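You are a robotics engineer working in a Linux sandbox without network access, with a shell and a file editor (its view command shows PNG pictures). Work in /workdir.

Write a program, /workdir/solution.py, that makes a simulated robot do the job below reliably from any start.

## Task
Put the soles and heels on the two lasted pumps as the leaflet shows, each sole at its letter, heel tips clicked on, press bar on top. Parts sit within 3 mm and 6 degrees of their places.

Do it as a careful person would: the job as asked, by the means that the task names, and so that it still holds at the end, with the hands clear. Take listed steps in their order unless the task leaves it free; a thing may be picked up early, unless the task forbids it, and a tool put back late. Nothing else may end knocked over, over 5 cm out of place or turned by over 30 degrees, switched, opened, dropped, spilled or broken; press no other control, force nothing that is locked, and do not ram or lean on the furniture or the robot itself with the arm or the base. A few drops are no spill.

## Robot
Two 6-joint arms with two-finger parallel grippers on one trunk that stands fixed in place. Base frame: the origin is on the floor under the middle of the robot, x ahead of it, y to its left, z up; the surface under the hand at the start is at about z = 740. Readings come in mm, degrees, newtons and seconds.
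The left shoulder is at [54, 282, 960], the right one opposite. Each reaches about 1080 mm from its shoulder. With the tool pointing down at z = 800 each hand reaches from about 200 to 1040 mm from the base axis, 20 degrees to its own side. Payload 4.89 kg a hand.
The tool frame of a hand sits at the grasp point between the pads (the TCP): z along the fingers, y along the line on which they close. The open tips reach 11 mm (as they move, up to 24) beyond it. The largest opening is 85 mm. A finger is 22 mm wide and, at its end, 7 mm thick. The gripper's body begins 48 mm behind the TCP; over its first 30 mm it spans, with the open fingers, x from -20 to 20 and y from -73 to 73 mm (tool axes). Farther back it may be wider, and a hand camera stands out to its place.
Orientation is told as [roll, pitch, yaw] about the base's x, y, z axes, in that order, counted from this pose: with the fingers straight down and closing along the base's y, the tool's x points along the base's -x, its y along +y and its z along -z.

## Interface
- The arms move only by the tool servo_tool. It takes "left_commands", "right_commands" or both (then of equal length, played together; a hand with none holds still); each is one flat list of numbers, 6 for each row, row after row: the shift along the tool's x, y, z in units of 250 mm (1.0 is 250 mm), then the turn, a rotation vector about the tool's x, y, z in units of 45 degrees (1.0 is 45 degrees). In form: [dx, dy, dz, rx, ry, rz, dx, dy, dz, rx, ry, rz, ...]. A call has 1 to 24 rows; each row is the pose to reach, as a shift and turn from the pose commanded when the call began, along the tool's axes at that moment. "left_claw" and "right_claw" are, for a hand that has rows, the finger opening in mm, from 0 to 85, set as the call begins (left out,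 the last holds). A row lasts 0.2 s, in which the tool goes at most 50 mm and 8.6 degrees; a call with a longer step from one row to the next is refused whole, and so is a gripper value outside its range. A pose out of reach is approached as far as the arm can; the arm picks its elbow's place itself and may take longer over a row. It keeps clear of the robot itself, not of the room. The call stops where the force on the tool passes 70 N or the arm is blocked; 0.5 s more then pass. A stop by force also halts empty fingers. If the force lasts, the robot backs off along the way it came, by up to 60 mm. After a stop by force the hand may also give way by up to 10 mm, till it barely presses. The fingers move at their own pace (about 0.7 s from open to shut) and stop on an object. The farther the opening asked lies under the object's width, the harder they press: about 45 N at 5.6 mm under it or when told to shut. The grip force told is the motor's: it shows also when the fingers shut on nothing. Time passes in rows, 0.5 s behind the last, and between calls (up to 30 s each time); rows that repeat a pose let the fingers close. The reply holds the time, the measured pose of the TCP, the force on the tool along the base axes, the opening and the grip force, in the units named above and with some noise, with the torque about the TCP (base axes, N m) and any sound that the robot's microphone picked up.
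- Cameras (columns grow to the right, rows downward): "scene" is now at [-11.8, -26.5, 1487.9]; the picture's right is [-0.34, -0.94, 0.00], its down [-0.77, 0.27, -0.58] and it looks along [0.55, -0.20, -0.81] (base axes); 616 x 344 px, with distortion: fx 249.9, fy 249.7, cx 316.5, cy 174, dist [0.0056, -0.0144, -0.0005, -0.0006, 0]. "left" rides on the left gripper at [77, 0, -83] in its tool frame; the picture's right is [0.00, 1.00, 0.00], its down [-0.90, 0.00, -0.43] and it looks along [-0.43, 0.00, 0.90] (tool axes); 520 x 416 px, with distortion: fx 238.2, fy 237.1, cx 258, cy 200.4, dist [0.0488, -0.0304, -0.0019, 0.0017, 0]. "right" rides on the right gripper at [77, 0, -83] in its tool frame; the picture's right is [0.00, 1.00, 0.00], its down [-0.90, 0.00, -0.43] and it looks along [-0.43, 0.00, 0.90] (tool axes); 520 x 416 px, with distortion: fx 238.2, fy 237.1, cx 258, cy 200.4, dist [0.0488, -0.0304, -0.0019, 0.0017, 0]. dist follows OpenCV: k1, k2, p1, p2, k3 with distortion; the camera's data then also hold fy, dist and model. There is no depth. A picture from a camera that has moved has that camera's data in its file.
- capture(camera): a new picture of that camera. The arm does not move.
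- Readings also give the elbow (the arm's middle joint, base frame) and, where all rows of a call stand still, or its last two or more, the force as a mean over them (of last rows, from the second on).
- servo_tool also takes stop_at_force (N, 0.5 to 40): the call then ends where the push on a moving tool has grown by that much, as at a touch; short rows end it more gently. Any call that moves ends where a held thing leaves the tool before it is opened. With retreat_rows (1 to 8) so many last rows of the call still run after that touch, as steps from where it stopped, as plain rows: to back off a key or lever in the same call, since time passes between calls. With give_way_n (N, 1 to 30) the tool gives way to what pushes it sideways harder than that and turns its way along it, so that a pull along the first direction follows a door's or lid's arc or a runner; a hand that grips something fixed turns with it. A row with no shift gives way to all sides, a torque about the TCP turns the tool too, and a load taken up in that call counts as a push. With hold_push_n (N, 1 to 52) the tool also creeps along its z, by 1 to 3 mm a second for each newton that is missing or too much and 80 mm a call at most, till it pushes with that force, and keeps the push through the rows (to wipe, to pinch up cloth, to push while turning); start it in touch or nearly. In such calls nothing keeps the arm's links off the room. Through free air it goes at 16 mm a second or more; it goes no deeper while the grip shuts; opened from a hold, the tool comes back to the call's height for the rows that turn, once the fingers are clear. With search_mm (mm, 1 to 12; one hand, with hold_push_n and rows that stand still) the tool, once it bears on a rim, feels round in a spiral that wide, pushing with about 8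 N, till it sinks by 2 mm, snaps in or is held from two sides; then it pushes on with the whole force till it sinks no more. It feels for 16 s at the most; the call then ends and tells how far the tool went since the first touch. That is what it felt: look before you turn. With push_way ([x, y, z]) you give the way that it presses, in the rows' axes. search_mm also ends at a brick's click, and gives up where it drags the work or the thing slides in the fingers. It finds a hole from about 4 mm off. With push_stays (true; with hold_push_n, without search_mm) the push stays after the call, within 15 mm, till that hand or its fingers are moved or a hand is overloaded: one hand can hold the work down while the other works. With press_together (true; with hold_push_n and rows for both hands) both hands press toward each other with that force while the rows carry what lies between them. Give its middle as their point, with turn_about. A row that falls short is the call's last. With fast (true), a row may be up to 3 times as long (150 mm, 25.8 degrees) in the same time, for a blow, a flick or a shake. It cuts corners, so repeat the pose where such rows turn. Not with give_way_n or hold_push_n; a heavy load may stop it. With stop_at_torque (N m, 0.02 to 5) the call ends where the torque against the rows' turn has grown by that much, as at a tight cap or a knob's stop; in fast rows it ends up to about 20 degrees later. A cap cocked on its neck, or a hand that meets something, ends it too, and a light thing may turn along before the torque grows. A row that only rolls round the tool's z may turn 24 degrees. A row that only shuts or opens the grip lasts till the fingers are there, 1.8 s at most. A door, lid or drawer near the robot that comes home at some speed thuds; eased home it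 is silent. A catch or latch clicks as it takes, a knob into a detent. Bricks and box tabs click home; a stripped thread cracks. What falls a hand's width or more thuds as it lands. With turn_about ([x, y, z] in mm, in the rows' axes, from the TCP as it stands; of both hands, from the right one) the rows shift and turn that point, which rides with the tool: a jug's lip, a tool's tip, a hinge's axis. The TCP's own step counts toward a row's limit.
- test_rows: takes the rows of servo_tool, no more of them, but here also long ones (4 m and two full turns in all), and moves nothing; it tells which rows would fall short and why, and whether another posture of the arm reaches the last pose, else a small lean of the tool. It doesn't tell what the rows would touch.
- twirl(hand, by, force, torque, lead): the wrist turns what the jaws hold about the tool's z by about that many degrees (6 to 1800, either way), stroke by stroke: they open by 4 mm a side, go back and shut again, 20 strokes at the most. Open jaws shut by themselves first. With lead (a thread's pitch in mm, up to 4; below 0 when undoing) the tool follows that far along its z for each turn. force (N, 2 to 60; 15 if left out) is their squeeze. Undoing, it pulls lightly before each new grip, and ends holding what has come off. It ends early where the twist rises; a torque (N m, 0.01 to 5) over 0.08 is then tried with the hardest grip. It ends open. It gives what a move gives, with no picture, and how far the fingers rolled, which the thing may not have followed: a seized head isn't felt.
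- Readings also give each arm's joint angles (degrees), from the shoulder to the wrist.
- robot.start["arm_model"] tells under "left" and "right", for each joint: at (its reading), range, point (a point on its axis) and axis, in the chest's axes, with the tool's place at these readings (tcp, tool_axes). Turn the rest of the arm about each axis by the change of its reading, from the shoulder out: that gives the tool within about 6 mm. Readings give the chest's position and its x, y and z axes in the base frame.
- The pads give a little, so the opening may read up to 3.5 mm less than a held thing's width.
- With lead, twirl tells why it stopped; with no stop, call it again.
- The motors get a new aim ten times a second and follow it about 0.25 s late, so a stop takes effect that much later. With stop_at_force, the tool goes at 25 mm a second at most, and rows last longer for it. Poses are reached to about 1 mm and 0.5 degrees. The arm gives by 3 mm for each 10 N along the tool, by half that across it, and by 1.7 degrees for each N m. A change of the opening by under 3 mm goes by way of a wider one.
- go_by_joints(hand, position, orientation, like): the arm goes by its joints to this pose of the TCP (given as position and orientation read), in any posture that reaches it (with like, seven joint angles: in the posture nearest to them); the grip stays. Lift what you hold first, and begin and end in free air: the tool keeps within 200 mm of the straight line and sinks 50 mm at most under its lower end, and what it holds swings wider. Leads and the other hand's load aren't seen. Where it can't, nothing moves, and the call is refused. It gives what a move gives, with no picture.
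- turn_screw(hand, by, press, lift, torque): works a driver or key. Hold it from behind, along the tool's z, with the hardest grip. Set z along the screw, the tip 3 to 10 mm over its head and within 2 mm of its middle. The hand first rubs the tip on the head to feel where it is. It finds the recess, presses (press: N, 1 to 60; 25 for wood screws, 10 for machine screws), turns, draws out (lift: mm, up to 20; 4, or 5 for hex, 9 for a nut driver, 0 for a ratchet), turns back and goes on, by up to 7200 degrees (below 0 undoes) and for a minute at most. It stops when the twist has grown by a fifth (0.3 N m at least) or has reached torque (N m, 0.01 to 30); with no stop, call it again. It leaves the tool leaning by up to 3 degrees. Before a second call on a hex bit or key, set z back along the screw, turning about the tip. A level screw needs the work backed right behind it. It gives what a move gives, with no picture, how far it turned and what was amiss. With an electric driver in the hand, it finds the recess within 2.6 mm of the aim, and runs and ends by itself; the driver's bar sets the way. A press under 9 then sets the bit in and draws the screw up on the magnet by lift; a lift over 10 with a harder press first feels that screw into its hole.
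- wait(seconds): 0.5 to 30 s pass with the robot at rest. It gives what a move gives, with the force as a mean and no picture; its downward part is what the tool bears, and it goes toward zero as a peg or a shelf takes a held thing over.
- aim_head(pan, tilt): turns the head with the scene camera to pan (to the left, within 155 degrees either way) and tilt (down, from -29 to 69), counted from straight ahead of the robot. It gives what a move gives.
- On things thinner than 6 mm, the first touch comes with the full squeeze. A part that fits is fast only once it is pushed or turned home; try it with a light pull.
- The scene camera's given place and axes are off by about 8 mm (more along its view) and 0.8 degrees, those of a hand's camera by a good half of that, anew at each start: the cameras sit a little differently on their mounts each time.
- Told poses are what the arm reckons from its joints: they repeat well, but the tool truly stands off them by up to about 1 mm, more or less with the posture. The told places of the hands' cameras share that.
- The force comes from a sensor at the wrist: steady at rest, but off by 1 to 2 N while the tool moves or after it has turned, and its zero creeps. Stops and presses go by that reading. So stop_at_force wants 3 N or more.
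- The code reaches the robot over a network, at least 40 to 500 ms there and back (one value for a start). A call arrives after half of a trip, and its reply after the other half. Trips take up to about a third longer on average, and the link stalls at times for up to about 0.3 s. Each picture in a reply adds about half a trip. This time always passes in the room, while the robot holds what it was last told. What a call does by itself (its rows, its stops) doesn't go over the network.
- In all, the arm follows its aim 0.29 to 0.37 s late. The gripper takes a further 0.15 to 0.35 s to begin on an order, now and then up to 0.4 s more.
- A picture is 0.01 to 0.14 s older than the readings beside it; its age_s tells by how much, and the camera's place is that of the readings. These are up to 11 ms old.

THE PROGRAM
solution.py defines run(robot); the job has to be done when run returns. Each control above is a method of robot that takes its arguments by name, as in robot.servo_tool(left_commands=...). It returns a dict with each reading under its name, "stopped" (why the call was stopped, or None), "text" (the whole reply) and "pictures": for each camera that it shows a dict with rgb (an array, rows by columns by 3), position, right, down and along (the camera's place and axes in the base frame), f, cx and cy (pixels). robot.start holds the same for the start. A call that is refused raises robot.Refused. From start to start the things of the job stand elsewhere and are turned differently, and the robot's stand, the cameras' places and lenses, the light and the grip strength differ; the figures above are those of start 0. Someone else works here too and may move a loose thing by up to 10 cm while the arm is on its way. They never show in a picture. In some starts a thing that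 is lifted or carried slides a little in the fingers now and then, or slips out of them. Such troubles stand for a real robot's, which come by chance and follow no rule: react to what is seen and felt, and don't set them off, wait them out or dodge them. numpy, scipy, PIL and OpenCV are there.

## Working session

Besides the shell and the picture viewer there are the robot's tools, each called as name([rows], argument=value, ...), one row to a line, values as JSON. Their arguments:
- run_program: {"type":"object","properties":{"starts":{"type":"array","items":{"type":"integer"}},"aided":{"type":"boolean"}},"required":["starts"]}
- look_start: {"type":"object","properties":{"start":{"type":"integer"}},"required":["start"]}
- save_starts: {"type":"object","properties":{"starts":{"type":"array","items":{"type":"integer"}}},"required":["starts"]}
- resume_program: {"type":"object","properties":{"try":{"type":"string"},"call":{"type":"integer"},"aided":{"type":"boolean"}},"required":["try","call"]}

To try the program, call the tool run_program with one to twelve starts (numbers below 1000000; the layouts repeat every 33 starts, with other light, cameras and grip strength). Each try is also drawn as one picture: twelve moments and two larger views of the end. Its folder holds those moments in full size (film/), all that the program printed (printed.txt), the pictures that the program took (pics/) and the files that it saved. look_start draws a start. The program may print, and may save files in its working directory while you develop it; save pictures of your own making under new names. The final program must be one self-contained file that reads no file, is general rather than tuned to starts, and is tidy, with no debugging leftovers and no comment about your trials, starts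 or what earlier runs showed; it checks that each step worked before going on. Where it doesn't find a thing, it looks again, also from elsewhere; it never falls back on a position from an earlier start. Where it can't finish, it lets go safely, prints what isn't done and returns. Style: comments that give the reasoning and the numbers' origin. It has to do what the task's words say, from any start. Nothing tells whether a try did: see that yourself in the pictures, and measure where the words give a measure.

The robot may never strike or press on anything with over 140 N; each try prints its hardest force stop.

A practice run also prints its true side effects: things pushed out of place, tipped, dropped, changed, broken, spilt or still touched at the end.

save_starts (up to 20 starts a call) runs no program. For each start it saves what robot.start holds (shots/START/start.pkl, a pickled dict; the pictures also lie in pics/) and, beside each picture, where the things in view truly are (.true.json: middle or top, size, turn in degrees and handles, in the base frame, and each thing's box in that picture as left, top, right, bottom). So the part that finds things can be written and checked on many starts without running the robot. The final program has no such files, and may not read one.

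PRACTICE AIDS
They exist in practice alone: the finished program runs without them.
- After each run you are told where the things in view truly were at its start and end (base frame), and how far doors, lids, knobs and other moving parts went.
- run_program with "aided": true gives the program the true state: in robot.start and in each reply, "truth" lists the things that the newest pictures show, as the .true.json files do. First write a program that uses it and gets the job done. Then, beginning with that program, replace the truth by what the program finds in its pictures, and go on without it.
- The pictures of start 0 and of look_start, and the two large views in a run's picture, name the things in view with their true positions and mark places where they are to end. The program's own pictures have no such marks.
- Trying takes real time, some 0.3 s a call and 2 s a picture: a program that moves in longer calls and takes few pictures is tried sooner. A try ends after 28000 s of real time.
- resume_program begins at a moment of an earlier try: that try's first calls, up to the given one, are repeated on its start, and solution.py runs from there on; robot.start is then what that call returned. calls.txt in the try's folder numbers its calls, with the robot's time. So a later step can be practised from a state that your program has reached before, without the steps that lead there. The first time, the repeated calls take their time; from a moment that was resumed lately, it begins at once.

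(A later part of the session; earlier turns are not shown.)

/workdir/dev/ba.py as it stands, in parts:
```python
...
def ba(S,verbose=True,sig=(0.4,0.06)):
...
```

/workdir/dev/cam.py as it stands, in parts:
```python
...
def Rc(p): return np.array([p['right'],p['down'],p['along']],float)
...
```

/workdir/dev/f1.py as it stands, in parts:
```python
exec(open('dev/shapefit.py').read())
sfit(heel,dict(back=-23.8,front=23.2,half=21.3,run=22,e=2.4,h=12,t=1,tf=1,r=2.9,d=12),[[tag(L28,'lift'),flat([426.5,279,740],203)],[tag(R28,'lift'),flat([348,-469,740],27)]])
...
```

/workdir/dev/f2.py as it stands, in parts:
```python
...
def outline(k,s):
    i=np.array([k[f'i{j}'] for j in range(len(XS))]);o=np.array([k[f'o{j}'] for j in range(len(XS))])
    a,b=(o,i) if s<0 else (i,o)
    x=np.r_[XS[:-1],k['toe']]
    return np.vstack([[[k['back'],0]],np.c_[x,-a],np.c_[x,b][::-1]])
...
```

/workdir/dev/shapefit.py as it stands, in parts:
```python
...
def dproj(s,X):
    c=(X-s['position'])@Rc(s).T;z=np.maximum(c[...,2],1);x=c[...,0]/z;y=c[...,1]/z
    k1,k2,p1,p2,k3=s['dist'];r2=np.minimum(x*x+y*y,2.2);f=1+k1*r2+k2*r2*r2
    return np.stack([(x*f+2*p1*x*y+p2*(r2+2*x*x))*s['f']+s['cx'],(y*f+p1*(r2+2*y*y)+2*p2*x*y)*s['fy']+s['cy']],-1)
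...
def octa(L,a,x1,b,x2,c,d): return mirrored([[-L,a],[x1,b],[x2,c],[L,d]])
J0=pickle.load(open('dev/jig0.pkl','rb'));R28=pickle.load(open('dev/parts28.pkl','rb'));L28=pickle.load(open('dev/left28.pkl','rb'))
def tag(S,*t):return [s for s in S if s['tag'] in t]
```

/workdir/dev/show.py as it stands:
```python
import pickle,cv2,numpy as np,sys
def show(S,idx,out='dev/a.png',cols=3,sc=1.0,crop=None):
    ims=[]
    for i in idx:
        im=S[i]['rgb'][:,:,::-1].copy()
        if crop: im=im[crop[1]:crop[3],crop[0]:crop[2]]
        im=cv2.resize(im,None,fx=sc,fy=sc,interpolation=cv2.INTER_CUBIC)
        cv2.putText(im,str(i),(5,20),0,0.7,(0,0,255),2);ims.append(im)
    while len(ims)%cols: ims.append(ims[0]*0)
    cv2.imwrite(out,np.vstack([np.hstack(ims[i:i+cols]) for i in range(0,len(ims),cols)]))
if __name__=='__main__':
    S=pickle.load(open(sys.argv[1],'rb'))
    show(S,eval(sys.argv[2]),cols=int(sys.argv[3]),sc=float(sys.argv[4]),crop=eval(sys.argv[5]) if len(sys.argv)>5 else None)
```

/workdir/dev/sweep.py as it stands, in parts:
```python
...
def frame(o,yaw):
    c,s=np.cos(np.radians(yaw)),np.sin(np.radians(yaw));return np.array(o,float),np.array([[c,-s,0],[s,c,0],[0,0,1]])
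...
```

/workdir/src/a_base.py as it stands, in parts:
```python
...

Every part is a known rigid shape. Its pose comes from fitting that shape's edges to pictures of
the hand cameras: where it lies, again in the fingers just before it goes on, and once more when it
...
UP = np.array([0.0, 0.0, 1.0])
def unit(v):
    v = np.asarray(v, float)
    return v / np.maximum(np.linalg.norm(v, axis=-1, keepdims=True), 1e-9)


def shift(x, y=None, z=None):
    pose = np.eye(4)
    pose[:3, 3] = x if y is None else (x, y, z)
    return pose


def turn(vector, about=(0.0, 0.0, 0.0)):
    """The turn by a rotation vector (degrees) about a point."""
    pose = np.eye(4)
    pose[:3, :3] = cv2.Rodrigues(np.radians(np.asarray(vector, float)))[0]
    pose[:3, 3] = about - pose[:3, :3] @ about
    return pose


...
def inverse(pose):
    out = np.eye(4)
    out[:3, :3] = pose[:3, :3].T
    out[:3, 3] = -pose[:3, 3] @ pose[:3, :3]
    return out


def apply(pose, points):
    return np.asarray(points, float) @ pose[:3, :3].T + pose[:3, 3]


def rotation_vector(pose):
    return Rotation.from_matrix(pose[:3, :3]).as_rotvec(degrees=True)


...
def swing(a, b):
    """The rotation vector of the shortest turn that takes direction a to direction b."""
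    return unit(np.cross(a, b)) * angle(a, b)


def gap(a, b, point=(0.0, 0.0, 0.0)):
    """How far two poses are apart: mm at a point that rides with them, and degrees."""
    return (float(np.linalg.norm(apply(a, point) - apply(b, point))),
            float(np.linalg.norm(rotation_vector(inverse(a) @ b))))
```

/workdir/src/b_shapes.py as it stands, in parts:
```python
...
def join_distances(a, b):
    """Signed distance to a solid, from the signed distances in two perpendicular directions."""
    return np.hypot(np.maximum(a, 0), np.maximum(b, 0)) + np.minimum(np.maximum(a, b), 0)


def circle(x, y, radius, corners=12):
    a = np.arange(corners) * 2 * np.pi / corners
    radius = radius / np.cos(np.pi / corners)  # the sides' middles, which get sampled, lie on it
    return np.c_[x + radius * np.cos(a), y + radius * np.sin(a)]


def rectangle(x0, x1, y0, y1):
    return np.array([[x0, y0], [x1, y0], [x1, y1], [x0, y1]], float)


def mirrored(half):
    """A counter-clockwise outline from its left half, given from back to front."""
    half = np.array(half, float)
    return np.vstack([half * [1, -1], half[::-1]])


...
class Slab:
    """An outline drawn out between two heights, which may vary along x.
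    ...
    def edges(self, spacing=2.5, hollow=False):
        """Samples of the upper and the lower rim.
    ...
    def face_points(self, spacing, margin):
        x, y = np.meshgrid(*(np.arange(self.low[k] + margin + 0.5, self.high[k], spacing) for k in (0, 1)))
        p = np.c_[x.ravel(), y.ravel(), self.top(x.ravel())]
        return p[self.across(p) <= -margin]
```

```bash
cd /workdir; cat > dev/t.py <<'E'
import sys; sys.path.insert(0,'dev')
from ba import *
np.set_printoptions(linewidth=200,suppress=True,precision=2)
for f,o in (('runs/006_start28/shots.pkl','dev/parts28.pkl'),('runs/007_start28/shots.pkl','dev/left28.pkl')):
    S=pickle.load(open(f,'rb'))
    D=np.array([s['position']-s['tcp']-Rc(s).T@(np.array([[0,1,0],[-.9026,0,-.4305],[-.4305,0,.9026]])@[76.75,0,-83]) for s in S])
    for i in range(0,len(S),9):print(S[i]['tcp'],np.array(S[i]['joints']),D[i])
    for s,d in zip(S,D):s['position']=s['position']-d
    ba(S);pickle.dump(S,open(o.replace('.pkl','b.pkl'),'wb'))
E
python3 dev/t.py; sed 's/28.pkl/28b.pkl/g' dev/shapefit.py > dev/shapefitb.py; sed 's/shapefit/shapefitb/' dev/f1.py | python3 - | grep -v back
```

```text
[ 347.9 -438.5 1019.3] [-31.3 -33.3   0.  131.2  98.   90.  -31.3] [-0.66  0.85  0.17]
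[ 397.1 -317.2  802.7] [ -5.8   3.9   0.  146.1 150.   89.5  84.1] [-0.73  0.87  0.05]
[414.5 -92.4 802.6] [ 26.4  18.5   0.  125.5 143.6  89.6  26.3] [-0.76  1.02  0.17]
[ 476.8 -126.3  912.1] [ 19.7   9.5   0.  115.5 125.1  89.5 109.7] [-0.73  1.18  0.12]
[ 567.2 -393.9  825.6] [-14.7  17.1   0.  134.5 170.3  85.2 -14. ] [-0.79  0.98  0.11]
[ 652.9 -393.8  906. ] [ -8.3  20.7   0.  102.1 123.5  95.4 -98.1] [-0.59  0.68  0.15]
[ 629.  -509.8 1019.4] [-22.6  11.7   0.   95.3 106.6  90.  -23.1] [-0.62  0.92  0.07]
[ 712.8 -444.9  826.3] [ -12.    33.7    0.    95.5  130.2   95.4 -102. ] [-0.61  0.63  0.22]
[ 798.1 -436.9  828.2] [-10.2  44.6   0.   74.  115.5  94.7 -55. ] [-0.93  0.7   0.41]
2732 439 med 0.28298309246858133 h [-2.6   1.48 -4.24  0.18  0.16 -0.43 -0.   -0.  ] sd [0.1  0.16 0.26 0.02 0.02 0.02] v [0.14 0.18 0.19 0.02 0.02 0.03]
2412 439 med 0.2388818046828877 h [-2.61  1.48 -4.28  0.18  0.16 -0.44 -0.   -0.  ] sd [0.1  0.16 0.26 0.02 0.02 0.02] v [0.14 0.18 0.2  0.02 0.02 0.03]
2285 439 med 0.21892175099333394 h [-2.63  1.45 -4.29  0.19  0.15 -0.43 -0.   -0.  ] sd [0.1  0.16 0.26 0.02 0.02 0.02] v [0.14 0.17 0.19 0.02 0.02 0.02]
[385.9 279.1 949.4] [  1.2 -16.6   0.  133.3 116.7  90.    1.2] [0.54 0.16 0.9 ]
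[416.5 270.6 802.6] [   2.6    8.2    0.   141.   149.6   90.2 -137.3] [0.78 0.7  0.89]
[616.3 273.6 806.1] [  1.3  27.4   0.  109.9 136.9  90.1 -43.8] [0.64 0.63 0.87]
[606.8 203.3 819.1] [  8.3  27.4   0.  107.3 134.2  89.5  53.4] [0.84 0.47 1.05]
[601.1 172.7 815.4] [ 17.5  31.4   0.  101.4 128.2 104.5 -72.1] [0.79 0.56 1.05]
[768.8 188.8 822.1] [  7.9  44.3   0.   76.5 120.9  90.5 -82. ] [0.89 0.62 0.78]
[768.9 122.8 829.7] [ 12.6  46.4   0.   71.4 118.2  89.7 142.5] [0.75 0.39 0.95]
[695.6 119.1 832.6] [ 14.3  38.6   0.   84.9 123.   89.8  14.1] [0.57 0.5  0.88]
[692.  117.1 832.5] [  14.7   38.1    0.    86.2  124.8   90.4 -125.5] [0.67 0.69 0.71]
[633.7  74.7 885.4] [ 19.4  30.6   0.   90.1 121.2  89.7 149.3] [0.94 0.38 0.72]
[457.7  95.4 854.9] [ 21.4  20.2   0.  108.6 114.3  84.5  20.5] [0.6  0.38 0.77]
[440.1 151.  838.9] [  2.3  10.3   0.  137.3 148.9  60.5 -87.2] [0.69 0.42 0.69]
[ 587.5 -118.5  899.4] [ 20.6  38.9   0.  100.  165.   40.3 -57. ] [0.96 0.36 0.72]
[ 400.6  100.6 1100.8] [ 26.4  -5.8   0.  101.7  95.9  89.8 -33.6] [0.5  0.46 0.89]
2881 571 med 0.2550300358180707 h [-1.6  -5.24  0.28  0.63 -0.03 -0.18 -0.   -0.  ] sd [0.07 0.12 0.16 0.02 0.02 0.02] v [0.18 0.18 0.21 0.02 0.02 0.02]
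2496 571 med 0.20991603031567607 h [-1.61 -5.29  0.39  0.63 -0.03 -0.18 -0.   -0.  ] sd [0.07 0.12 0.16 0.02 0.02 0.02] v [0.17 0.17 0.21 0.02 0.02 0.02]
2411 571 med 0.19600743934232298 h [-1.6  -5.3   0.38  0.64 -0.03 -0.18 -0.   -0.  ] sd [0.07 0.12 0.16 0.02 0.02 0.02] v [0.17 0.17 0.2  0.02 0.02 0.02]
    [426.14 278.28 740.07] -157.45 [-0.09 -0.03]
    [ 349.15 -469.34  740.26] 26.52 [ 0.12 -0.02]
    [607.15 282.45 740.77] -35.06 [ 0.05 -0.07]
    [600.99 196.47 754.05] 0.0 [ 0.06 -0.28]
    [768.42 196.42 754.1 ] -0.09 [0.06 0.04]
{'L': 22.84, 'a': 13.93, 'x1': -14.9, 'b': 20.41, 'x2': 4.05, 'c': 17.35, 'd': 7.88, 'h': 4.06} rms 0.16 inl 0.96
    [770.85 118.33 754.87] 0.01 [0.23 0.22]
    [ 792.01 -442.55  755.41] 8.14 [-0.26 -0.01]
{'L': 22.78, 'a': 14.05, 'x1': -14.92, 'b': 20.3, 'x2': 4.12, 'c': 17.35, 'd': 7.97, 'h': 3.08} rms 0.18 inl 0.97
    [692.76 118.47 753.62] -0.29 [ 0.18 -0.3 ]
    [ 714.77 -453.44  754.59] 7.98 [-0.21  0.47]
    [ 359.36 -342.38  754.58] 43.87 [-20.32  -0.55]
    [393.25 -39.69 755.05] -79.85 [-20.5    0.73]
{'L': 130.02, 'W': 12.04, 'h': 9.28, 'd': 116.06, 'r': 4.59, 'kr': 11.51, 'kh': 33.94} rms 0.13 inl 0.95
    [ 477.99 -160.35  741.14] 90.26 [ 0.03 -0.14]
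    [ 455.78 -167.99  740.63] 91.3 [-0.11 -0.03]
```

```bash
cd /workdir
cat > src/c_work.py <<'E'
# ------------------------------------------------------------------------------------------------
# The work. A shoe's frame lies on its heel seat midway between the two pins, x toward the toe.
# ------------------------------------------------------------------------------------------------

BENCH = 740.0
SEAT = 95.0                # heel seat over the bench
SHOE_Y = 56.0              # each shoe's pins, from the jig's middle; +y is the one lettered L
PINS, PIN_TOP = (-12.0, 12.0), 41.0
POCKET = np.array([163.2, 5.8])   # middle of the cork's and the pad's pocket on the left shoe
POST_Y, POST_TOP = 116.0, 70.0
RISE = 35.0                # forepart over the heel seat


def arch(x):
    """Height of the shoe's bottom along its length; shank and outsole follow it."""
    t = np.clip((np.asarray(x) - 26.3) / 109.2, 0, 1)
    return RISE * t * t * (3 - 2 * t)


def heel_outline(back, front, half):
    a = np.linspace(0, np.pi / 2, 13)
    round_end = np.c_[back + 1.03 * half * (1 - np.cos(a) ** 0.87), half * np.sin(a) ** 0.87]
    return mirrored(np.vstack([round_end, [front, half]]))


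def pad_outline(play=0.0):
    return mirrored([[-23 - play, 14 + 0.5 * play], [-15 - 0.3 * play, 20.4 + play],
                     [4 + 0.3 * play, 17.4 + play], [23 + play, 8 + 0.65 * play]])


def shank_outline():
    a = np.linspace(0, np.pi / 2, 5)
    return mirrored(np.vstack([np.c_[-15.2 - 5.6 * np.cos(a), 7 * np.sin(a)],
                               np.c_[116.2 + 5.3 * np.cos(a), 7 * np.sin(a)][::-1]]))


SOLE_X = np.array([-27.5, -24, -19, -13, -5, 5, 16, 28, 42, 56, 68, 80, 90, 100, 112, 124, 134, 144,
                   156, 168, 180, 200, 218.8])
SOLE_INNER = np.array([9.4, 15.9, 20.6, 23.5, 25.8, 27.1, 26.4, 24.3, 22.4, 21.8, 19.9, 18.4, 18.3, 21.2,
                       25.7, 27.9, 29.7, 29.9, 28.1, 25.5, 20.5, 11.3, 2.8])
SOLE_OUTER = np.array([9.4, 15.9, 20.6, 23.5, 25.8, 27.1, 26.4, 24.3, 22.4, 21.6, 22.5, 23.9, 26.1, 30.8,
                       37.0, 40.6, 42.9, 43.0, 40.4, 36.3, 29.2, 15.2, 1.5])


def sole_outline(side):
    left, right = (SOLE_OUTER, SOLE_INNER)[::side]
    return np.vstack([[[-29.4, 0]], np.c_[SOLE_X, -right], np.c_[SOLE_X, left][::-1]])


def hole_rims(top, places=PINS, radius=2.83):
    return [Slab(circle(x, 0, radius), 0, top).edges(hollow=True)[0] for x in places]


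class Kind:
    """A kind of thing: its solids, the edges that show in pictures, and its colour.

    `leans` are the pitches (toe down) at which it usually comes to rest.
    """

    def __init__(self, name, colour, slabs, marks=(), leans=(0,), spacing=2.5):
        self.name, self.colour, self.slabs, self.leans = name, colour, slabs, leans
        body = self.body = slabs[0]
        self.rim, under = body.edges(spacing)
        self.edges = np.vstack([self.rim, under, *marks])
        self.centre = (body.low + body.high) / 2
        self.radius = float(np.max(body.high - body.low)) / 2
        self.face = body.face_points(max(np.sqrt(cv2.contourArea(np.float32(body.outline)) / 70), 4), 2.5)
        self.skin = np.vstack([self.rim[::2, 0], under[::2, 0]])
        self.cover = np.vstack([slab.face_points(0.65, 0) for slab in slabs] + [body.edges(0.65)[1][:, 0]])


def outsole(name, side):
    body = Slab(sole_outline(side), arch, lambda x: arch(x) + np.where(x > 134, 7.0, 4.0))
    pocket = Slab(pad_outline(1.6) + POCKET * [1, side], RISE + 4, RISE + 7)
    return Kind(name, "leather", [body], hole_rims(4) + [pocket.edges(4, hollow=True)[0]], (0, 12, 22), 4)


def heel_part(name, colour, foot, head, height, pierced=True):
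    return Kind(name, colour, [Slab(heel_outline(*foot), 0, height, heel_outline(*head))],
                hole_rims(height) if pierced else ())


def parts_board(side):
    """The board with its rests for the outsole and the shank, and the pedestals of the thin parts."""
    rests = [(-116, -76, -97, -65, 14), (44, 68, -105, -57, 49), (-144, -104, -2, 8, 14), (-9, -4, -11, 17, 50),
             (38, 62, -7, 13, 14), (116, 140, -7, 13, 14), (-56, -28, 69, 93, 14), (114, 140, 69, 93, 14)]
    slabs = [Slab(rectangle(x0, x1, *sorted((side * y0, side * y1))), 0, top) for x0, x1, y0, y1, top in rests]
    return Kind("parts board", "board", [Slab(rectangle(-162, 162, -122, 122), 0, 6)] + slabs, spacing=10)


SHANK = Kind("steel shank", "steel", [Slab(shank_outline(), arch, lambda x: arch(x) + 1.5)],
             hole_rims(1.5), (20.5, 10, 0))
CORK = Kind("cork filler", "cork", [Slab(pad_outline(), 0, 3)])
PAD = Kind("grip pad", "black", [Slab(pad_outline(), 0, 5)])
SOLES = {1: outsole("left outsole", 1), -1: outsole("right outsole", -1)}
BLOCK = heel_part("heel block", "maroon", (-28.1, 27.1, 25.5), (-25.6, 24.7, 23.0), 16)
TRIM = heel_part("heel trim", "brass", (-25.2, 24.5, 22.7), (-25.2, 24.5, 22.7), 4)
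LIFT = heel_part("heel lift", "pine", (-24.9, 24.4, 22.5), (-23.7, 23.1, 21.3), 12)
TIP = heel_part("heel tip", "black", (-23.6, 23.1, 21.1), (-23.2, 22.7, 20.7), 8, pierced=False)
KNOB = Slab(circle(0, 0, 11.5, 20), 10, 35)
BAR = Kind("press bar", "yellow", [Slab(rectangle(-130, 130, -12, 12), 0, 10), KNOB],
           hole_rims(10, (-POST_Y, POST_Y), 4.6) + [KNOB.edges(3)[0]], spacing=4)
BOARDS = {side: parts_board(side) for side in (1, -1)}


class Jig:
    """The plate with the two pumps, and the corner of the room that it is bolted into.

    Its frame lies midway between the two shoes' frames.
    """
    centre = np.array([75.0, 0.0, 0.0])
    plate = Slab(rectangle(-61.5, 211.5, -128, 128), -SEAT, 8 - SEAT)
    bolts = [Slab(circle(x, y, 8), -SEAT, 14 - SEAT) for x in (-45, 195) for y in (-112, 112)]

    def __init__(self):
        def last(x):
            return np.interp(x, [-29, 0, 50, 80, 110, 140, 170, 200, 219], [-55, -66, -65, -50, -28, -10, 2, 18, 30])

        self.shoes, self.rods, sunk, rims = [], [], [], []
        for side in (1, -1):
            y = side * SHOE_Y
            self.shoes.append(Slab(sole_outline(side) * [1, 1.015] + [0, y], last, arch))
            rims.append(self.shoes[-1].edges(8)[0])
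            sunk += Slab(pad_outline(1.6) + POCKET * [1, side] + [0, y], RISE - 3, RISE).edges(3, hollow=True)
            sunk += Slab(rectangle(-22.7, 134.8, y - 9, y + 9), lambda x: arch(x) - 3, arch).edges(4, hollow=True)
            self.rods += [(x, y, 2.5, PIN_TOP) for x in PINS] + [(POCKET[0], side * POST_Y, 4, POST_TOP)]
            self.rods += [(16, y, 14, -50), (156, side * 62, 10, 0)]  # the lasts' stands
        self.edges = np.vstack(sunk + rims + list(self.plate.edges(8)))
        self.corner = np.array([-130.0, -200.0, -100.0])
        grid = np.moveaxis(np.mgrid[0:210, 0:200, 0:125], 0, -1) * 2.0 + self.corner
        self.field = np.minimum(*(shoe.distance(grid) for shoe in self.shoes))
        for x, y, radius, top in self.rods:
            across = np.hypot(grid[..., 0] - x, grid[..., 1] - y) - radius
            self.field = np.minimum(self.field, join_distances(across, grid[..., 2] - top))

    def distance(self, p):
        """Distance from the shoes, pins and posts, out of a table of 2 mm cells."""
        cell = (p - self.corner) / 2 + 0.5
        i = np.clip(cell.astype(int), 0, np.array(self.field.shape) - 1)
        return self.field[i[..., 0], i[..., 1], i[..., 2]]

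    @staticmethod
    def room_distance(p):
        """Distance from the right wall, the back wall and the leaflet, which leans back on a ledge."""
        x, y, z = p[..., 0], p[..., 1], p[..., 2]
        slope = 0.893 * (252 - x) + 0.451 * (z - 35)
        front = np.maximum(slope, join_distances(250 - x, 20 - z))
        leaflet = join_distances(front, np.abs(y) - 225)
        return np.minimum(np.minimum(y + 480.5, 412.5 - x), leaflet)


E
cat > src/d_vision.py <<'E'
# ------------------------------------------------------------------------------------------------
# The gripper's shape, in the tool frame
# ------------------------------------------------------------------------------------------------

def finger_reach(opening):
    """How far the tips stand beyond the TCP: they swing on 57.5 mm links (checked by touch)."""
    return np.sqrt(57.5 ** 2 - (opening / 2 - 5.5) ** 2) - 32.8


def gripper_blocks(opening):
    """Pads, finger backs, links and palm: each a half width in x and a convex outline in (y, z)."""
    y, z = opening / 2, finger_reach(opening)
    elbow = np.array([63 + 0.11 * opening, -64 - 0.33 * opening])
    half = [(11, [(y, z), (y + 7.5, z), (y + 7.5, z - 38), (y, z - 38)]),
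            (9, [(y + 7, z - 7), (y + 13.5, z - 7), (y + 14, z - 38), (y + 7, z - 38)]),
            (15, [(y + 2, z - 37), (y + 32, z - 45), elbow, elbow - [22, 8]]),
            (19.5, [(y + 1, z - 39), (y + 14, z - 39), (20, -82), (6, -82)]),
            (19.5, [(0, -48), (16, -48), (43, -85), (0, -100)])]
    return [(x, np.array(outline, float) * [side, 1]) for x, outline in half for side in (1, -1)]


def block_points(half_width, outline, spacing):
    rim = np.vstack([np.linspace(a, b, int(np.ceil(np.linalg.norm(b - a) / spacing)), endpoint=False)
                     for a, b in zip(outline, np.roll(outline, -1, 0))])
    across = np.linspace(-half_width, half_width, int(np.ceil(2 * half_width / spacing)) + 1)
    return np.c_[np.repeat(across, len(rim)), np.tile(rim, (len(across), 1))]


def finger_points(opening):
    return np.vstack([block_points(*block, 7.6) for block in gripper_blocks(opening)[:4]])


def body_points(opening):
    """Links, palm, the camera, and the box on the gripper's back."""
    camera = block_points(19, rectangle(-21, 21, -113, -83), 21) + [82, 0, 0]
    box = block_points(13, rectangle(-17, 17, -123, -85), 26) + [-44, 0, 0]
    return np.vstack([block_points(*block, 15) for block in gripper_blocks(opening)[4:6]]
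                     + [block_points(*block, 20) for block in gripper_blocks(opening)[6:]] + [camera, box])


# ------------------------------------------------------------------------------------------------
# Pictures, and fitting a shape's edges to them
# ------------------------------------------------------------------------------------------------

# A hand camera's nominal right, down and along axes and place, in the tool frame.
MOUNT = np.array([[0, -0.90259, -0.43051, 76.75], [1, 0, 0, 0], [0, -0.43051, 0.90259, -83.0], [0, 0, 0, 1]])
# Brightness and two colour differences. Shadows change mostly the first, so colour counts for more.
OPPONENT = np.float32([[0.3, 0.55, 0.15], [1, -1, 0], [0.45, 0.45, -0.9]])


class Picture:
    def __init__(self, data, hand=None):
        self.rgb, self.hand = data["rgb"], hand
        self.lens = (data["f"], data.get("fy", data["f"]), data["cx"], data["cy"], *data.get("dist", [0] * 5)[:4])
        self.told = shift(data["position"])
        left, _, right = np.linalg.svd(np.array([data["right"], data["down"], data["along"]], float).T)
        self.told[:3, :3] = left @ right
        self.free = np.ones(self.rgb.shape[:2], np.uint8)
        if hand:
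            # The camera's axes are told more finely than the tool's, but its place has an offset
            # of its own, so that is taken from the tool's reading.
            self.tool = self.told @ inverse(MOUNT)
            self.tool[:3, 3] = hand.pose[:3, 3]
            self.told = shift(-hand.offset) @ self.tool @ MOUNT
            self.opening = hand.opening
            self.mask_gripper()
        self.opponent = self.rgb.astype(np.float32) @ OPPONENT.T

    @property
    def pose(self):
        return shift(self.hand.offset) @ self.told @ self.hand.mount_error if self.hand else self.told

    def project(self, points, pose=None):
        pose = self.pose if pose is None else pose
        c = (points - pose[:3, 3]) @ pose[:3, :3]
        depth = np.maximum(c[..., 2], 1.0)
        x, y = c[..., 0] / depth, c[..., 1] / depth
        fx, fy, cx, cy, k1, k2, p1, p2 = self.lens
        r2 = x * x + y * y
        fade = np.minimum(1, 2.2 / (r2 + 1e-9))  # the lens model folds back beyond the corners
        radial = 1 + r2 * fade * (k1 + k2 * r2 * fade)
        return np.stack([cx + fx * (x * radial + fade * (2 * p1 * x * y + p2 * (r2 + 2 * x * x))),
                         cy + fy * (y * radial + fade * (2 * p2 * x * y + p1 * (r2 + 2 * y * y)))], -1)

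    def blot(self, mask, points, margin=2):
        """Clear the picture of the points' convex hull from a mask."""
        hull = cv2.convexHull(np.int32(np.clip(self.project(points), -3000, 3000) + 0.5))
        cv2.fillConvexPoly(mask, hull, 0)
        cv2.polylines(mask, [hull], True, 0, 2 * margin + 1)

    def mask_gripper(self):
        self.free[:] = 0
        self.free[5:-5, 5:-5] = 1
        tool = shift(self.hand.offset) @ self.told @ inverse(MOUNT)
        for block in gripper_blocks(self.opening):
            self.blot(self.free, apply(tool, block_points(*block, 40)), 4)

    def past_shoes(self, jig, jig_pose):
        """The mask of where the bench can be seen past the gripper and the shoes."""
        mask = self.free.copy()
        for shoe in jig.shoes:
            x = shoe.outline[:, 0]
            for low, high in ((-30, 42), (42, 90), (90, 220)):
                part = shoe.outline[(x >= low) & (x <= high)]
                under = np.maximum(shoe.bottom(part[:, 0]), shoe.top(part[:, 0]) - 45)
                self.blot(mask, apply(jig_pose, np.vstack([np.c_[part, shoe.top(part[:, 0])], np.c_[part, under]])))
        return mask

    def shows(self, pixels, mask=None):
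        mask = self.free if mask is None else mask
        i = np.clip(pixels + 0.5, 0, np.array(mask.shape[::-1]) - 1).astype(int)
        return mask[i[..., 1], i[..., 0]] > 0

    def find_edges(self, edges, pose, reach, mask=None):
        """Look up to `reach` pixels to each side of the edge samples that ought to show.

        Gives those samples' points, where the edges are, their normals, and how clear they are.
        """
        camera = self.pose
        points = apply(pose, edges[:, 0])
        pixels = self.project(points, camera)
        along = unit(self.project(apply(pose, edges[:, 0] + edges[:, 1]), camera) - pixels)
        normal = along[:, ::-1] * [-1, 1]
        wall = np.abs(np.sum((self.project(apply(pose, edges[:, 0] + edges[:, 4]), camera) - pixels) * normal, 1))
        eye = unit(camera[:3, 3] - points) @ pose[:3, :3]
        face, side = np.sum(eye * edges[:, 2], 1), np.sum(eye * edges[:, 3], 1)
        inner = np.sum(edges[:, 2] * edges[:, 4], 1) > 0
        seen = np.where(inner, (face > 0.2) & (side > 0), (face > 0.2) | (side > 0.1)) & self.shows(pixels, mask)
        # A side wall under 3.5 pixels high blurs into one edge, somewhere between its two rims.
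        merged = (side > 0) & (wall < 3.5)
        trust = np.where(merged, 0.5 / (1 + wall ** 2), 1.0)
        points, pixels, along, normal, trust = (a[seen] for a in (edges[:, 0], pixels, along, normal, trust))
        if not len(points):
            return points, pixels, normal, trust, trust
        steps = np.arange(-reach - 3, reach + 3.1, 0.5)
        line = pixels[:, None] + steps[:, None] * normal[:, None]
        profile = sum(cv2.remap(self.opponent, np.float32(line + k * along[:, None]), None, cv2.INTER_CUBIC,
                                borderMode=cv2.BORDER_REPLICATE) for k in (-0.8, 0.8))
        slope = np.linalg.norm(ndimage.gaussian_filter1d(profile, 1.4, axis=1, order=1), axis=2)[:, 5:-5]
        before, here, after = slope[:, :-2], slope[:, 1:-1], slope[:, 2:]
        steps = steps[6:-6]
        merit = ((here > before) & (here >= after) & self.shows(line[:, 6:-6], mask)) * here / (here + 12)
        merit = merit * np.exp(-1.1 * (steps / reach) ** 2)
        best = np.arange(len(points)), merit.argmax(1)
        before, here, after = before[best], here[best], after[best]
        offset = steps[best[1]] + np.clip(0.25 * (before - after) / np.minimum(before - 2 * here + after, -1e-6), -1, 1)
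        clear = (merit[best] > 0) * here ** 2 / (here ** 2 + 3.5 ** 2)  # grain is about 1.5 levels a pixel
        return points, pixels + offset[:, None] * normal, normal, trust, clear


def nudged(pose, step, centre):
    """The pose shifted along and turned about its own axes, the turn about a point of its own."""
    return pose @ shift(step[:3]) @ turn(step[3:], centre)


def solve(errors, guess, spread, weight, scale):
    """One robust Gauss-Newton step; the unknowns are expected within `spread` of zero."""
    error = errors(guess)
    slopes = np.array([(errors(guess + 1e-3 * e) - error) / 1e-3 for e in np.eye(len(guess))]).T
    step = np.zeros(len(guess))
    for round_ in range(5):
        width = scale * (2 if round_ == 0 else 1)
        w = weight / (1 + ((error + slopes @ step) / width) ** 2) ** 2
        step = -np.linalg.solve(slopes.T @ (slopes * w[:, None]) + np.diag(spread ** -2.0),
                                slopes.T @ (w * error) + guess * spread ** -2.0)
    return guess + step, error + slopes @ step


def fit(kind, pose, pictures, reaches=(4, 2.5, 1.5, 1.5), spread=(10, 10, 10, 10, 10, 10), masks=None):
    """Refine a pose. Also gives the share of the edges in view that lie on an edge of the pictures."""
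    step, support = np.zeros(6), 0.0
    cameras = [picture.pose for picture in pictures]
    for reach in reaches:
        now = nudged(pose, step, kind.centre)
        found = [picture.find_edges(kind.edges, now, reach, mask)
                 for picture, mask in zip(pictures, masks or [None] * len(pictures))]

        def errors(x):
            moved = nudged(pose, x, kind.centre)
            return np.concatenate([np.sum((picture.project(apply(moved, f[0]), camera) - f[1]) * f[2], 1)
                                   for picture, camera, f in zip(pictures, cameras, found)])

        trust, clear = (np.concatenate([f[k] for f in found]) for k in (3, 4))
        if trust.sum() < 10:
            return pose, 0.0
        step, error = solve(errors, step, np.array(spread, float), trust * clear, reach / 2.5)
        support = float(np.sum(trust * clear * (np.abs(error) < 0.8)) / trust.sum())
    return nudged(pose, step, kind.centre), support


def calibrate(hand, pictures, jig, jig_pose):
    """Find how the hand's camera sits on its mount, from views of the jig with the wrist turned.

    Gives the jig's pose as this arm reckons it, and the edges' support.
    """
    # Mount: twice the stated scatter. Jig: anywhere near, but flat on the bench.
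    spread = np.array([6, 6, 6, 1, 1, 1, 20, 20, 0.7, 0.1, 0.1, 3], float)
    step = np.zeros(12)
    for reach in (12, 9, 6, 4, 2.5, 1.5, 1.5):
        now = nudged(jig_pose, step[6:], jig.centre)
        found = []
        for picture in pictures:
            picture.mask_gripper()
            high = jig.edges[:, 0, 2] > -50
            found += [(picture, picture.find_edges(jig.edges[high], now, reach)),
                      (picture, picture.find_edges(jig.edges[~high], now, reach, picture.past_shoes(jig, now)))]

        def errors(x):
            mount, moved = shift(x[:3]) @ turn(x[3:6]), nudged(jig_pose, x[6:], jig.centre)
            return np.concatenate([np.sum((p.project(apply(moved, f[0]), p.told @ mount) - f[1]) * f[2], 1)
                                   for p, f in found])

        trust, clear = (np.concatenate([f[k] for _, f in found]) for k in (3, 4))
        step, error = solve(errors, step, spread, trust * clear, reach / 2.5)
        hand.mount_error = shift(step[:3]) @ turn(step[3:6])
    return nudged(jig_pose, step[6:], jig.centre), float(np.sum(trust * clear * (np.abs(error) < 0.8)) / trust.sum())


E
cat > src/f_arm.py <<'E'
# ------------------------------------------------------------------------------------------------
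# The arms
# ------------------------------------------------------------------------------------------------

DOWN = np.diag([-1.0, 1.0, -1.0, 1.0])  # the tool at orientation [0, 0, 0]
# Link lengths, from the arm model that the robot tells.
UPPER_ARM, FOREARM, WRIST_SIDE, WRIST_LINK, WRIST_TO_TCP = 425.0, 392.0, 134.0, 100.0, 242.0
ROLL_LIMIT = 168.0  # the last joint ends at 175


class Hand:
    """One arm: what it was told, what it reads, and where its links stand for a pose of the tool."""

    def __init__(self, robot, name):
        self.robot, self.name = robot, name
        self.side = 1 if name == "left" else -1
        self.base = np.add(robot.start["chest position"], robot.start["arm_model"][name]["point"][0])
        self.mount_error = np.eye(4)
        self.offset = np.zeros(3)  # makes this arm's reckoning agree with the other's
        self.tint = None
        self.read(robot.start)
        self.aim, self.claw = self.pose, 85.0

    def read(self, reply):
        self.reply = reply
        self.pose = shift(np.add(reply[self.name + "_position"], self.offset))
        self.pose[:3, :3] = (Rotation.from_euler("xyz", reply[self.name + "_orientation"], degrees=True).as_matrix()
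                             @ DOWN[:3, :3])
        self.opening = float(reply[self.name + "_grip_width"])
        self.force = np.array(reply[self.name + "_wrist_force"], float)

    def look(self):
        return Picture(self.robot.capture(camera=self.name)["pictures"][self.name], self)

    def play(self, poses, claw=None, **options):
        """Run through the poses, a row each. Gives the reason if that was stopped."""
        if claw is not None:
            self.claw = float(np.clip(claw, 0, 85))
            options[self.name + "_claw"] = self.claw
        for first in range(0, len(poses), 24):
            rows = [inverse(self.aim) @ pose for pose in poses[first:first + 24]]
            numbers = np.concatenate([np.r_[row[:3, 3] / 250, rotation_vector(row) / 45] for row in rows])
            self.read(self.robot.servo_tool(**{self.name + "_commands": numbers.tolist()}, **options))
            options.pop(self.name + "_claw", None)
            if self.reply["stopped"]:
                self.aim = self.pose
                return self.reply["stopped"]
            self.aim = self.aim @ rows[-1]
        return None

    def line(self, goal, step=40.0, twist=8.0):
        """Rows along the straight way to the goal."""
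        distance, degrees = gap(self.aim, goal)
        count = int(max(1, np.ceil(distance / step), np.ceil(degrees / twist)))
        way = inverse(self.aim) @ goal
        return [self.aim @ shift(way[:3, 3] * k / count) @ turn(rotation_vector(way) * k / count)
                for k in range(1, count + 1)]

    def wrist_axes(self, position, pointing):
        """The wrist's centre, the normal of the arm's plane, and the last but one joint's axis."""
        wrist = position - WRIST_TO_TCP * pointing - self.base
        out = np.maximum(np.hypot(wrist[..., 0], wrist[..., 1]), WRIST_SIDE + 1)
        bearing = np.arctan2(wrist[..., 1], wrist[..., 0]) + self.side * np.arcsin(WRIST_SIDE / out)
        normal = np.stack([-np.sin(bearing), np.cos(bearing), 0 * bearing], -1)
        return wrist, normal, unit(np.cross(pointing, normal))

    def posture(self, poses):
        """For poses of the tool: balls that hold the links, the last joint's angle, and reachability."""
        position, pointing = poses[..., :3, 3], poses[..., :3, 2]
        wrist, normal, axis = self.wrist_axes(position, pointing)
        knuckle = wrist - WRIST_LINK * axis
        end = knuckle + self.side * 127 * normal  # of the forearm
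        ahead = np.cross(normal, UP)
        out = np.sum(end * ahead, -1)
        span = np.hypot(out, end[..., 2])
        raised = np.arctan2(end[..., 2], out) + np.arccos(np.clip(
            (UPPER_ARM ** 2 + span ** 2 - FOREARM ** 2) / (2 * UPPER_ARM * span), -1, 1))
        elbow = UPPER_ARM * (np.cos(raised)[..., None] * ahead + np.sin(raised)[..., None] * UP)
        roll = np.degrees(np.arctan2(np.sum(poses[..., :3, 1] * axis, -1), -np.sum(poses[..., :3, 0] * axis, -1)))
        # Neither stretched nor folded up, and away from the wrist's singular posture.
        within = ((span < 805) & (span > 215) & (out > 130) & (np.abs(roll) < ROLL_LIMIT)
                  & (np.abs(np.sum(pointing * normal, -1)) < 0.9))
        balls = np.stack([elbow, (elbow + end) / 2, end, knuckle, wrist, wrist + 60 * pointing,
                          wrist + 115 * pointing], -2) + self.base
        return balls, roll, within

    BALL_RADII = np.array([70, 45, 60, 60, 60, 44, 46.0])

    def with_roll(self, position, pointing, roll):
        """The tool pose that has this angle of the last joint."""
        pointing = unit(pointing)
        axis = self.wrist_axes(np.asarray(position, float), pointing)[2]
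        pose = shift(position)
        pose[:3, :3] = np.c_[-axis, np.cross(axis, pointing), pointing]
        return pose @ turn([0, 0, roll])

    def sweep(self, start, goal, step=45.0):
        """Rows from one pose to another, turning the way round that the last joint allows."""
        rolls = self.posture(np.array([start, goal]))[1]
        count = int(max(1, gap(start, goal)[0] / step + 1, abs(rolls[1] - rolls[0]) / 10))
        while True:
            poses = [self.with_roll(start[:3, 3] * (1 - t) + goal[:3, 3] * t, start[:3, 2] * (1 - t) + goal[:3, 2] * t,
                                    rolls[0] * (1 - t) + rolls[1] * t) for t in np.linspace(0, 1, count + 1)]
            widest = max(gap(a, b)[1] for a, b in zip(poses, poses[1:]))
            if widest < 8.3:
                return poses[1:]
            count = int(count * widest / 8.2) + 1


E
cat > dev/collect.py <<'E'
import pickle
def maroon(rgb):
    c=rgb.astype(np.float32)+3
    return ((c[...,0]>1.55*c[...,1])&(c[...,2]>0.9*c[...,1])&(c[...,0]>30)).astype(np.float32)
def rough_jig(pic,jig):
    x,y=np.meshgrid(np.arange(300,1000,3.),np.arange(-800,400,3.))
    m=cv2.remap(maroon(pic.rgb),np.float32(pic.project(np.stack([x,y,0*x+845],-1))),None,cv2.INTER_LINEAR)
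    u,v=np.meshgrid(np.arange(-60,250,3.),np.arange(-120,121,3.));p=np.stack([u,v,0*u],-1)
    T=np.float32(np.minimum(jig.shoes[0].across(p),jig.shoes[1].across(p))<0)-0.4
    r=cv2.matchTemplate(m,T,cv2.TM_CCORR);j,i=np.unravel_index(r.argmax(),r.shape)
    return shift(x[j,i]+60,y[j,i]+120,835)
def aimed(hand,eye,target,roll):
    along=unit(np.subtract(target,eye));z=along
    pos=np.array(eye,float)
    for k in range(12):
        T=hand.with_roll(pos,z,roll);C=T@MOUNT
        z=turn(swing(C[:3,2],along))[:3,:3]@z;pos=pos+eye-C[:3,3]
    return T
def run(robot):
    jig=Jig();H={n:Hand(robot,n) for n in('right','left')}
    J=rough_jig(Picture(robot.start['pictures']['scene']),jig)
    def ok(h,P):
        P=np.array(P).reshape(-1,4,4);b,_,w=h.posture(P)
        return w.all() and (jig.room_distance(apply(inverse(J),b))-h.BALL_RADII).min()>22
    log=[];truth={}
    def shot(h,tag):
        c=robot.capture(camera=h.name);log.append((h.name,tag,c['pictures'][h.name],h.pose,h.opening))
        for t in c.get('truth',[])+robot.start.get('truth',[]):truth[(t['name'],tuple(t['centre']))]=t
    for n,h in H.items():
        h.play(h.sweep(h.aim,shift(400,h.side*380,1080)@DOWN))
    for n,h in H.items():
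        views=[('survey',[-200,-270,290],[-30,-300,-95],0),('survey',[50,-250,290],[220,-330,-95],0),('survey',[-40,0,260],[130,0,-95],0),('cal',[20,-90,220],[75,0,0],-100),('cal',[20,90,220],[75,0,0],100),('survey',[-220,30,290],[-50,30,-95],0)]
        if n=='left':views=[('survey',[-200,420,290],[-30,400,-95],0),('survey',[50,420,290],[220,380,-95],0),('survey',[30,220,280],[200,170,-95],0),('cal',[0,130,220],[75,0,0],-100),('cal',[-50,130,220],[75,0,0],100),('survey',[-200,200,290],[-30,170,-95],0)]
        for tag,e,t,roll in views:
            e=apply(J,e);t=apply(J,t)
            for k in range(30):
                ee=e+unit(np.array([400,h.side*300,e[2]])-e)*k*12
                if tag=='survey':
                    a=unit(t-ee);C=shift(ee);r=unit(np.cross([1,0,0],a));C[:3,:3]=np.c_[r,np.cross(a,r),a];T=C@inverse(MOUNT)
                else:T=aimed(h,ee,t,roll)
                if ok(h,T) and ok(h,h.sweep(h.aim,T)):break
            else:
                print('skip',n,e);continue
            s=h.play(h.sweep(h.aim,T)+[T])
            if s or gap(h.pose,T)[0]>2 or gap(h.pose,T)[1]>1:print(s,gap(h.pose,T))
            shot(h,tag)
        h.play(h.sweep(h.aim,shift(400,h.side*380,1080)@DOWN))
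    pickle.dump(dict(log=log,truth=list(truth.values()),J=J,start=robot.start),open('survey.pkl','wb'))
E
cat src/a_base.py src/b_shapes.py src/c_work.py src/d_vision.py src/f_arm.py dev/collect.py > solution.py; time python3 -c "import solution as s; j=s.Jig(); print(len(j.edges),[(k.name,len(k.edges),len(k.face)) for k in (s.SHANK,s.CORK,s.SOLES[1],s.BLOCK,s.BAR,s.BOARDS[1])],len(s.finger_points(50)),len(s.body_points(50)))"
```

```text
966 [('steel shank', 268, 51), ('cork filler', 114, 53), ('left outsole', 352, 61), ('heel block', 168, 63), ('press bar', 328, 54), ('parts board', 224, 80)] 192 250
real	0m5.272s
user	0m3.309s
sys	0m1.972s
```

run_program(starts=[0,28,2,20], aided=true)

```text
start 0: the program ran to its end; ended at 57 s after 30 calls; force stops 0; side effects: none; picture: runs/009_start0/film.png
truly, at the start (base frame, mm): steel shank middle [412.0, 136.0, 752.0], turned -176.0 degrees; cork filler middle [736.0, 159.0, 755.0], turned -84.0 degrees; left outsole middle [693.0, 77.0, 774.0], turned -84.0 degrees; grip pad middle [814.0, 167.0, 756.0], turned -84.0 degrees; heel block middle [518.0, 256.0, 754.0], turned 43.0 degrees; heel trim middle [636.0, 227.0, 756.0], turned -84.0 degrees; heel lift middle [725.0, 270.0, 752.0], turned 88.0 degrees; steel shank middle [593.0, -566.0, 764.0], turned 85.0 degrees; cork filler middle [646.0, -471.0, 755.0], turned -92.0 degrees; right outsole middle [484.0, -419.0, 754.0], turned -98.0 degrees; grip pad middle [723.0, -474.0, 756.0], turned -92.0 degrees; heel block middle [418.0, -555.0, 752.0], turned 23.0 degrees; heel trim middle [550.0, -545.0, 756.0], turned -93.0 degrees; heel lift middle [827.0, -502.0, 746.0], turned -75.0 degrees; press bar middle [455.0, -168.0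, 758.0], turned -89.0 degrees; heel tip middle [804.0, 244.0, 758.0], turned -84.0 degrees
truly, at the end (base frame, mm): steel shank middle [412.0, 136.0, 752.0], turned -176.0 degrees; cork filler middle [736.0, 159.0, 755.0], turned -84.0 degrees; left outsole middle [693.0, 77.0, 774.0], turned -84.0 degrees; grip pad middle [814.0, 167.0, 756.0], turned -84.0 degrees; heel block middle [518.0, 256.0, 754.0], turned 43.0 degrees; heel trim middle [636.0, 227.0, 756.0], turned -84.0 degrees; heel lift middle [725.0, 270.0, 752.0], turned 88.0 degrees; steel shank middle [593.0, -566.0, 764.0], turned 85.0 degrees; cork filler middle [646.0, -471.0, 755.0], turned -92.0 degrees; right outsole middle [484.0, -419.0, 754.0], turned -98.0 degrees; grip pad middle [723.0, -474.0, 756.0], turned -92.0 degrees; heel block middle [418.0, -555.0, 752.0], turned 23.0 degrees; heel trim middle [550.0, -545.0, 756.0], turned -93.0 degrees; heel lift middle [827.0, -502.0, 746.0], turned -75.0 degrees; press bar middle [455.0, -168.0, 758.0], turned -89.0 degrees; heel tip middle [804.0, 244.0, 758.0], turned -84.0 degrees

start 28: the program ran to its end; ended at 60 s after 30 calls; force stops 0; side effects: none; picture: runs/009_start28/film.png
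truly, at the start (base frame, mm): steel shank middle [402.0, -92.0, 752.0], turned -170.0 degrees; cork filler middle [693.0, 119.0, 755.0], turned -90.0 degrees; left outsole middle [440.0, 95.0, 758.0], turned 115.0 degrees; grip pad middle [771.0, 119.0, 756.0], turned -90.0 degrees; heel block middle [607.0, 283.0, 748.0], turned -125.0 degrees; heel trim middle [601.0, 197.0, 756.0], turned -90.0 degrees; heel lift middle [426.0, 279.0, 746.0], turned 113.0 degrees; steel shank middle [397.0, -305.0, 752.0], turned -46.0 degrees; cork filler middle [714.0, -452.0, 755.0], turned -82.0 degrees; right outsole middle [653.0, -384.0, 774.0], turned -82.0 degrees; grip pad middle [792.0, -441.0, 756.0], turned -82.0 degrees; heel block middle [413.0, -566.0, 748.0], turned -53.0 degrees; heel trim middle [634.0, -543.0, 756.0], turned -82.0 degrees; heel lift middle [348.0, -469.0, 746.0], turned -63.0 degrees; press bar middle [477.0, -160.0, 758.0], turned -90.0 degrees; heel tip middle [769.0, 197.0, 758.0], turned -90.0 degrees
truly, at the end (base frame, mm): steel shank middle [402.0, -92.0, 752.0], turned -170.0 degrees; cork filler middle [693.0, 119.0, 755.0], turned -90.0 degrees; left outsole middle [440.0, 95.0, 758.0], turned 115.0 degrees; grip pad middle [771.0, 119.0, 756.0], turned -90.0 degrees; heel block middle [607.0, 283.0, 748.0], turned -125.0 degrees; heel trim middle [601.0, 197.0, 756.0], turned -90.0 degrees; heel lift middle [426.0, 279.0, 746.0], turned 113.0 degrees; steel shank middle [397.0, -305.0, 752.0], turned -46.0 degrees; cork filler middle [714.0, -452.0, 755.0], turned -82.0 degrees; right outsole middle [653.0, -384.0, 774.0], turned -82.0 degrees; grip pad middle [792.0, -441.0, 756.0], turned -82.0 degrees; heel block middle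 [413.0, -566.0, 748.0], turned -53.0 degrees; heel trim middle [634.0, -543.0, 756.0], turned -82.0 degrees; heel lift middle [348.0, -469.0, 746.0], turned -63.0 degrees; press bar middle [477.0, -160.0, 758.0], turned -90.0 degrees; heel tip middle [769.0, 197.0, 758.0], turned -90.0 degrees

start 2: the program ran to its end; ended at 61 s after 30 calls; force stops 0; side effects: none; picture: runs/009_start2/film.png
truly, at the start (base frame, mm): steel shank middle [587.0, -268.0, 752.0], turned -85.0 degrees; cork filler middle [798.0, -80.0, 755.0], turned -89.0 degrees; left outsole middle [589.0, -100.0, 750.0], turned -94.0 degrees; grip pad middle [876.0, -78.0, 756.0], turned -89.0 degrees; heel block middle [778.0, 21.0, 754.0], turned -14.0 degrees; heel trim middle [704.0, -4.0, 756.0], turned -89.0 degrees; heel lift middle [479.0, 25.0, 746.0], turned 45.0 degrees; steel shank middle [509.0, -453.0, 752.0], turned -3.0 degrees; cork filler middle [672.0, -701.0, 755.0], turned -89.0 degrees; right outsole middle [523.0, -691.0, 771.0], turned -98.0 degrees; grip pad middle [750.0, -699.0, 756.0], turned -89.0 degrees; heel block middle [443.0, -800.0, 752.0], turned 75.0 degrees; heel trim middle [580.0, -780.0, 756.0], turned -89.0 degrees; heel lift middle [852.0, -693.0, 746.0], turned 154.0 degrees; press bar middle [426.0, -385.0, 758.0], turned 101.0 degrees; heel tip middle [872.0, 0.0, 758.0], turned -89.0 degrees
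truly, at the end (base frame, mm): steel shank middle [587.0, -268.0, 752.0], turned -85.0 degrees; cork filler middle [798.0, -80.0, 755.0], turned -89.0 degrees; left outsole middle [589.0, -100.0, 750.0], turned -94.0 degrees; grip pad middle [876.0, -78.0, 756.0], turned -89.0 degrees; heel block middle [778.0, 21.0, 754.0], turned -14.0 degrees; heel trim middle [704.0, -4.0, 756.0], turned -89.0 degrees; heel lift middle [479.0, 25.0, 746.0], turned 45.0 degrees; steel shank middle [509.0, -453.0, 752.0], turned -3.0 degrees; cork filler middle [672.0, -701.0, 755.0], turned -89.0 degrees; right outsole middle [523.0, -691.0, 771.0], turned -98.0 degrees; grip pad middle [750.0, -699.0, 756.0], turned -89.0 degrees; heel block middle [443.0, -800.0, 752.0], turned 75.0 degrees; heel trim middle [580.0, -780.0, 756.0], turned -89.0 degrees; heel lift middle [852.0, -693.0, 746.0], turned 154.0 degrees; press bar middle [426.0, -385.0, 758.0], turned 101.0 degrees; heel tip middle [872.0, 0.0, 758.0], turned -89.0 degrees

start 20: the program ran to its end; ended at 49 s after 30 calls; force stops 0; side effects: none; picture: runs/009_start20/film.png
truly, at the start (base frame, mm): steel shank middle [484.0, 25.0, 752.0], turned -95.0 degrees; cork filler middle [694.0, -132.0, 755.0], turned -90.0 degrees; left outsole middle [602.0, -166.0, 767.0], turned -86.0 degrees; grip pad middle [772.0, -132.0, 756.0], turned -90.0 degrees; heel block middle [390.0, -235.0, 748.0], turned -55.0 degrees; heel trim middle [602.0, -54.0, 756.0], turned -90.0 degrees; heel lift middle [486.0, -30.0, 752.0], turned -174.0 degrees; steel shank middle [663.0, -702.0, 772.0], turned -90.0 degrees; cork filler middle [788.0, -701.0, 755.0], turned -90.0 degrees; right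 outsole middle [593.0, -610.0, 750.0], turned -93.0 degrees; grip pad middle [866.0, -700.0, 756.0], turned -90.0 degrees; heel block middle [602.0, -835.0, 752.0], turned 86.0 degrees; heel trim middle [696.0, -779.0, 756.0], turned -90.0 degrees; heel lift middle [801.0, -854.0, 746.0], turned -176.0 degrees; press bar middle [368.0, -418.0, 758.0], turned 138.0 degrees; heel tip middle [770.0, -54.0, 758.0], turned -90.0 degrees
truly, at the end (base frame, mm): steel shank middle [484.0, 25.0, 752.0], turned -95.0 degrees; cork filler middle [694.0, -132.0, 755.0], turned -90.0 degrees; left outsole middle [602.0, -166.0, 767.0], turned -86.0 degrees; grip pad middle [772.0, -132.0, 756.0], turned -90.0 degrees; heel block middle [390.0, -235.0, 748.0], turned -55.0 degrees; heel trim middle [602.0, -54.0, 756.0], turned -90.0 degrees; heel lift middle [486.0, -30.0, 752.0], turned -174.0 degrees; steel shank middle [663.0, -702.0, 772.0], turned -90.0 degrees; cork filler middle [788.0, -701.0, 755.0], turned -90.0 degrees; right outsole middle [593.0, -610.0, 750.0], turned -93.0 degrees; grip pad middle [866.0, -700.0, 756.0], turned -90.0 degrees; heel block middle [602.0, -835.0, 752.0], turned 86.0 degrees; heel trim middle [696.0, -779.0, 756.0], turned -90.0 degrees; heel lift middle [801.0, -854.0, 746.0], turned -176.0 degrees; press bar middle [368.0, -418.0, 758.0], turned 138.0 degrees; heel tip middle [864.0, -778.0, 758.0], turned -90.0 degrees
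None (167.40053290012375, 144.41770307471774)
```

```bash
cd /workdir; ls -d runs/*; python3 - <<'E'
import pickle,glob,sys
sys.path.insert(0,'dev')
from show import show
d=pickle.load(open(glob.glob('runs/*_start2/survey.pkl')[0],'rb'))
show([l[2] for l in d['log']],range(len(d['log'])),cols=4,sc=.9,crop=(0,0,520,360))
E
```

```text
runs/002_start1
runs/004_start0
runs/005_start0
runs/006_start28
runs/007_start28
runs/008_start3
runs/009_start0
runs/009_start2
runs/009_start20
runs/009_start28
```

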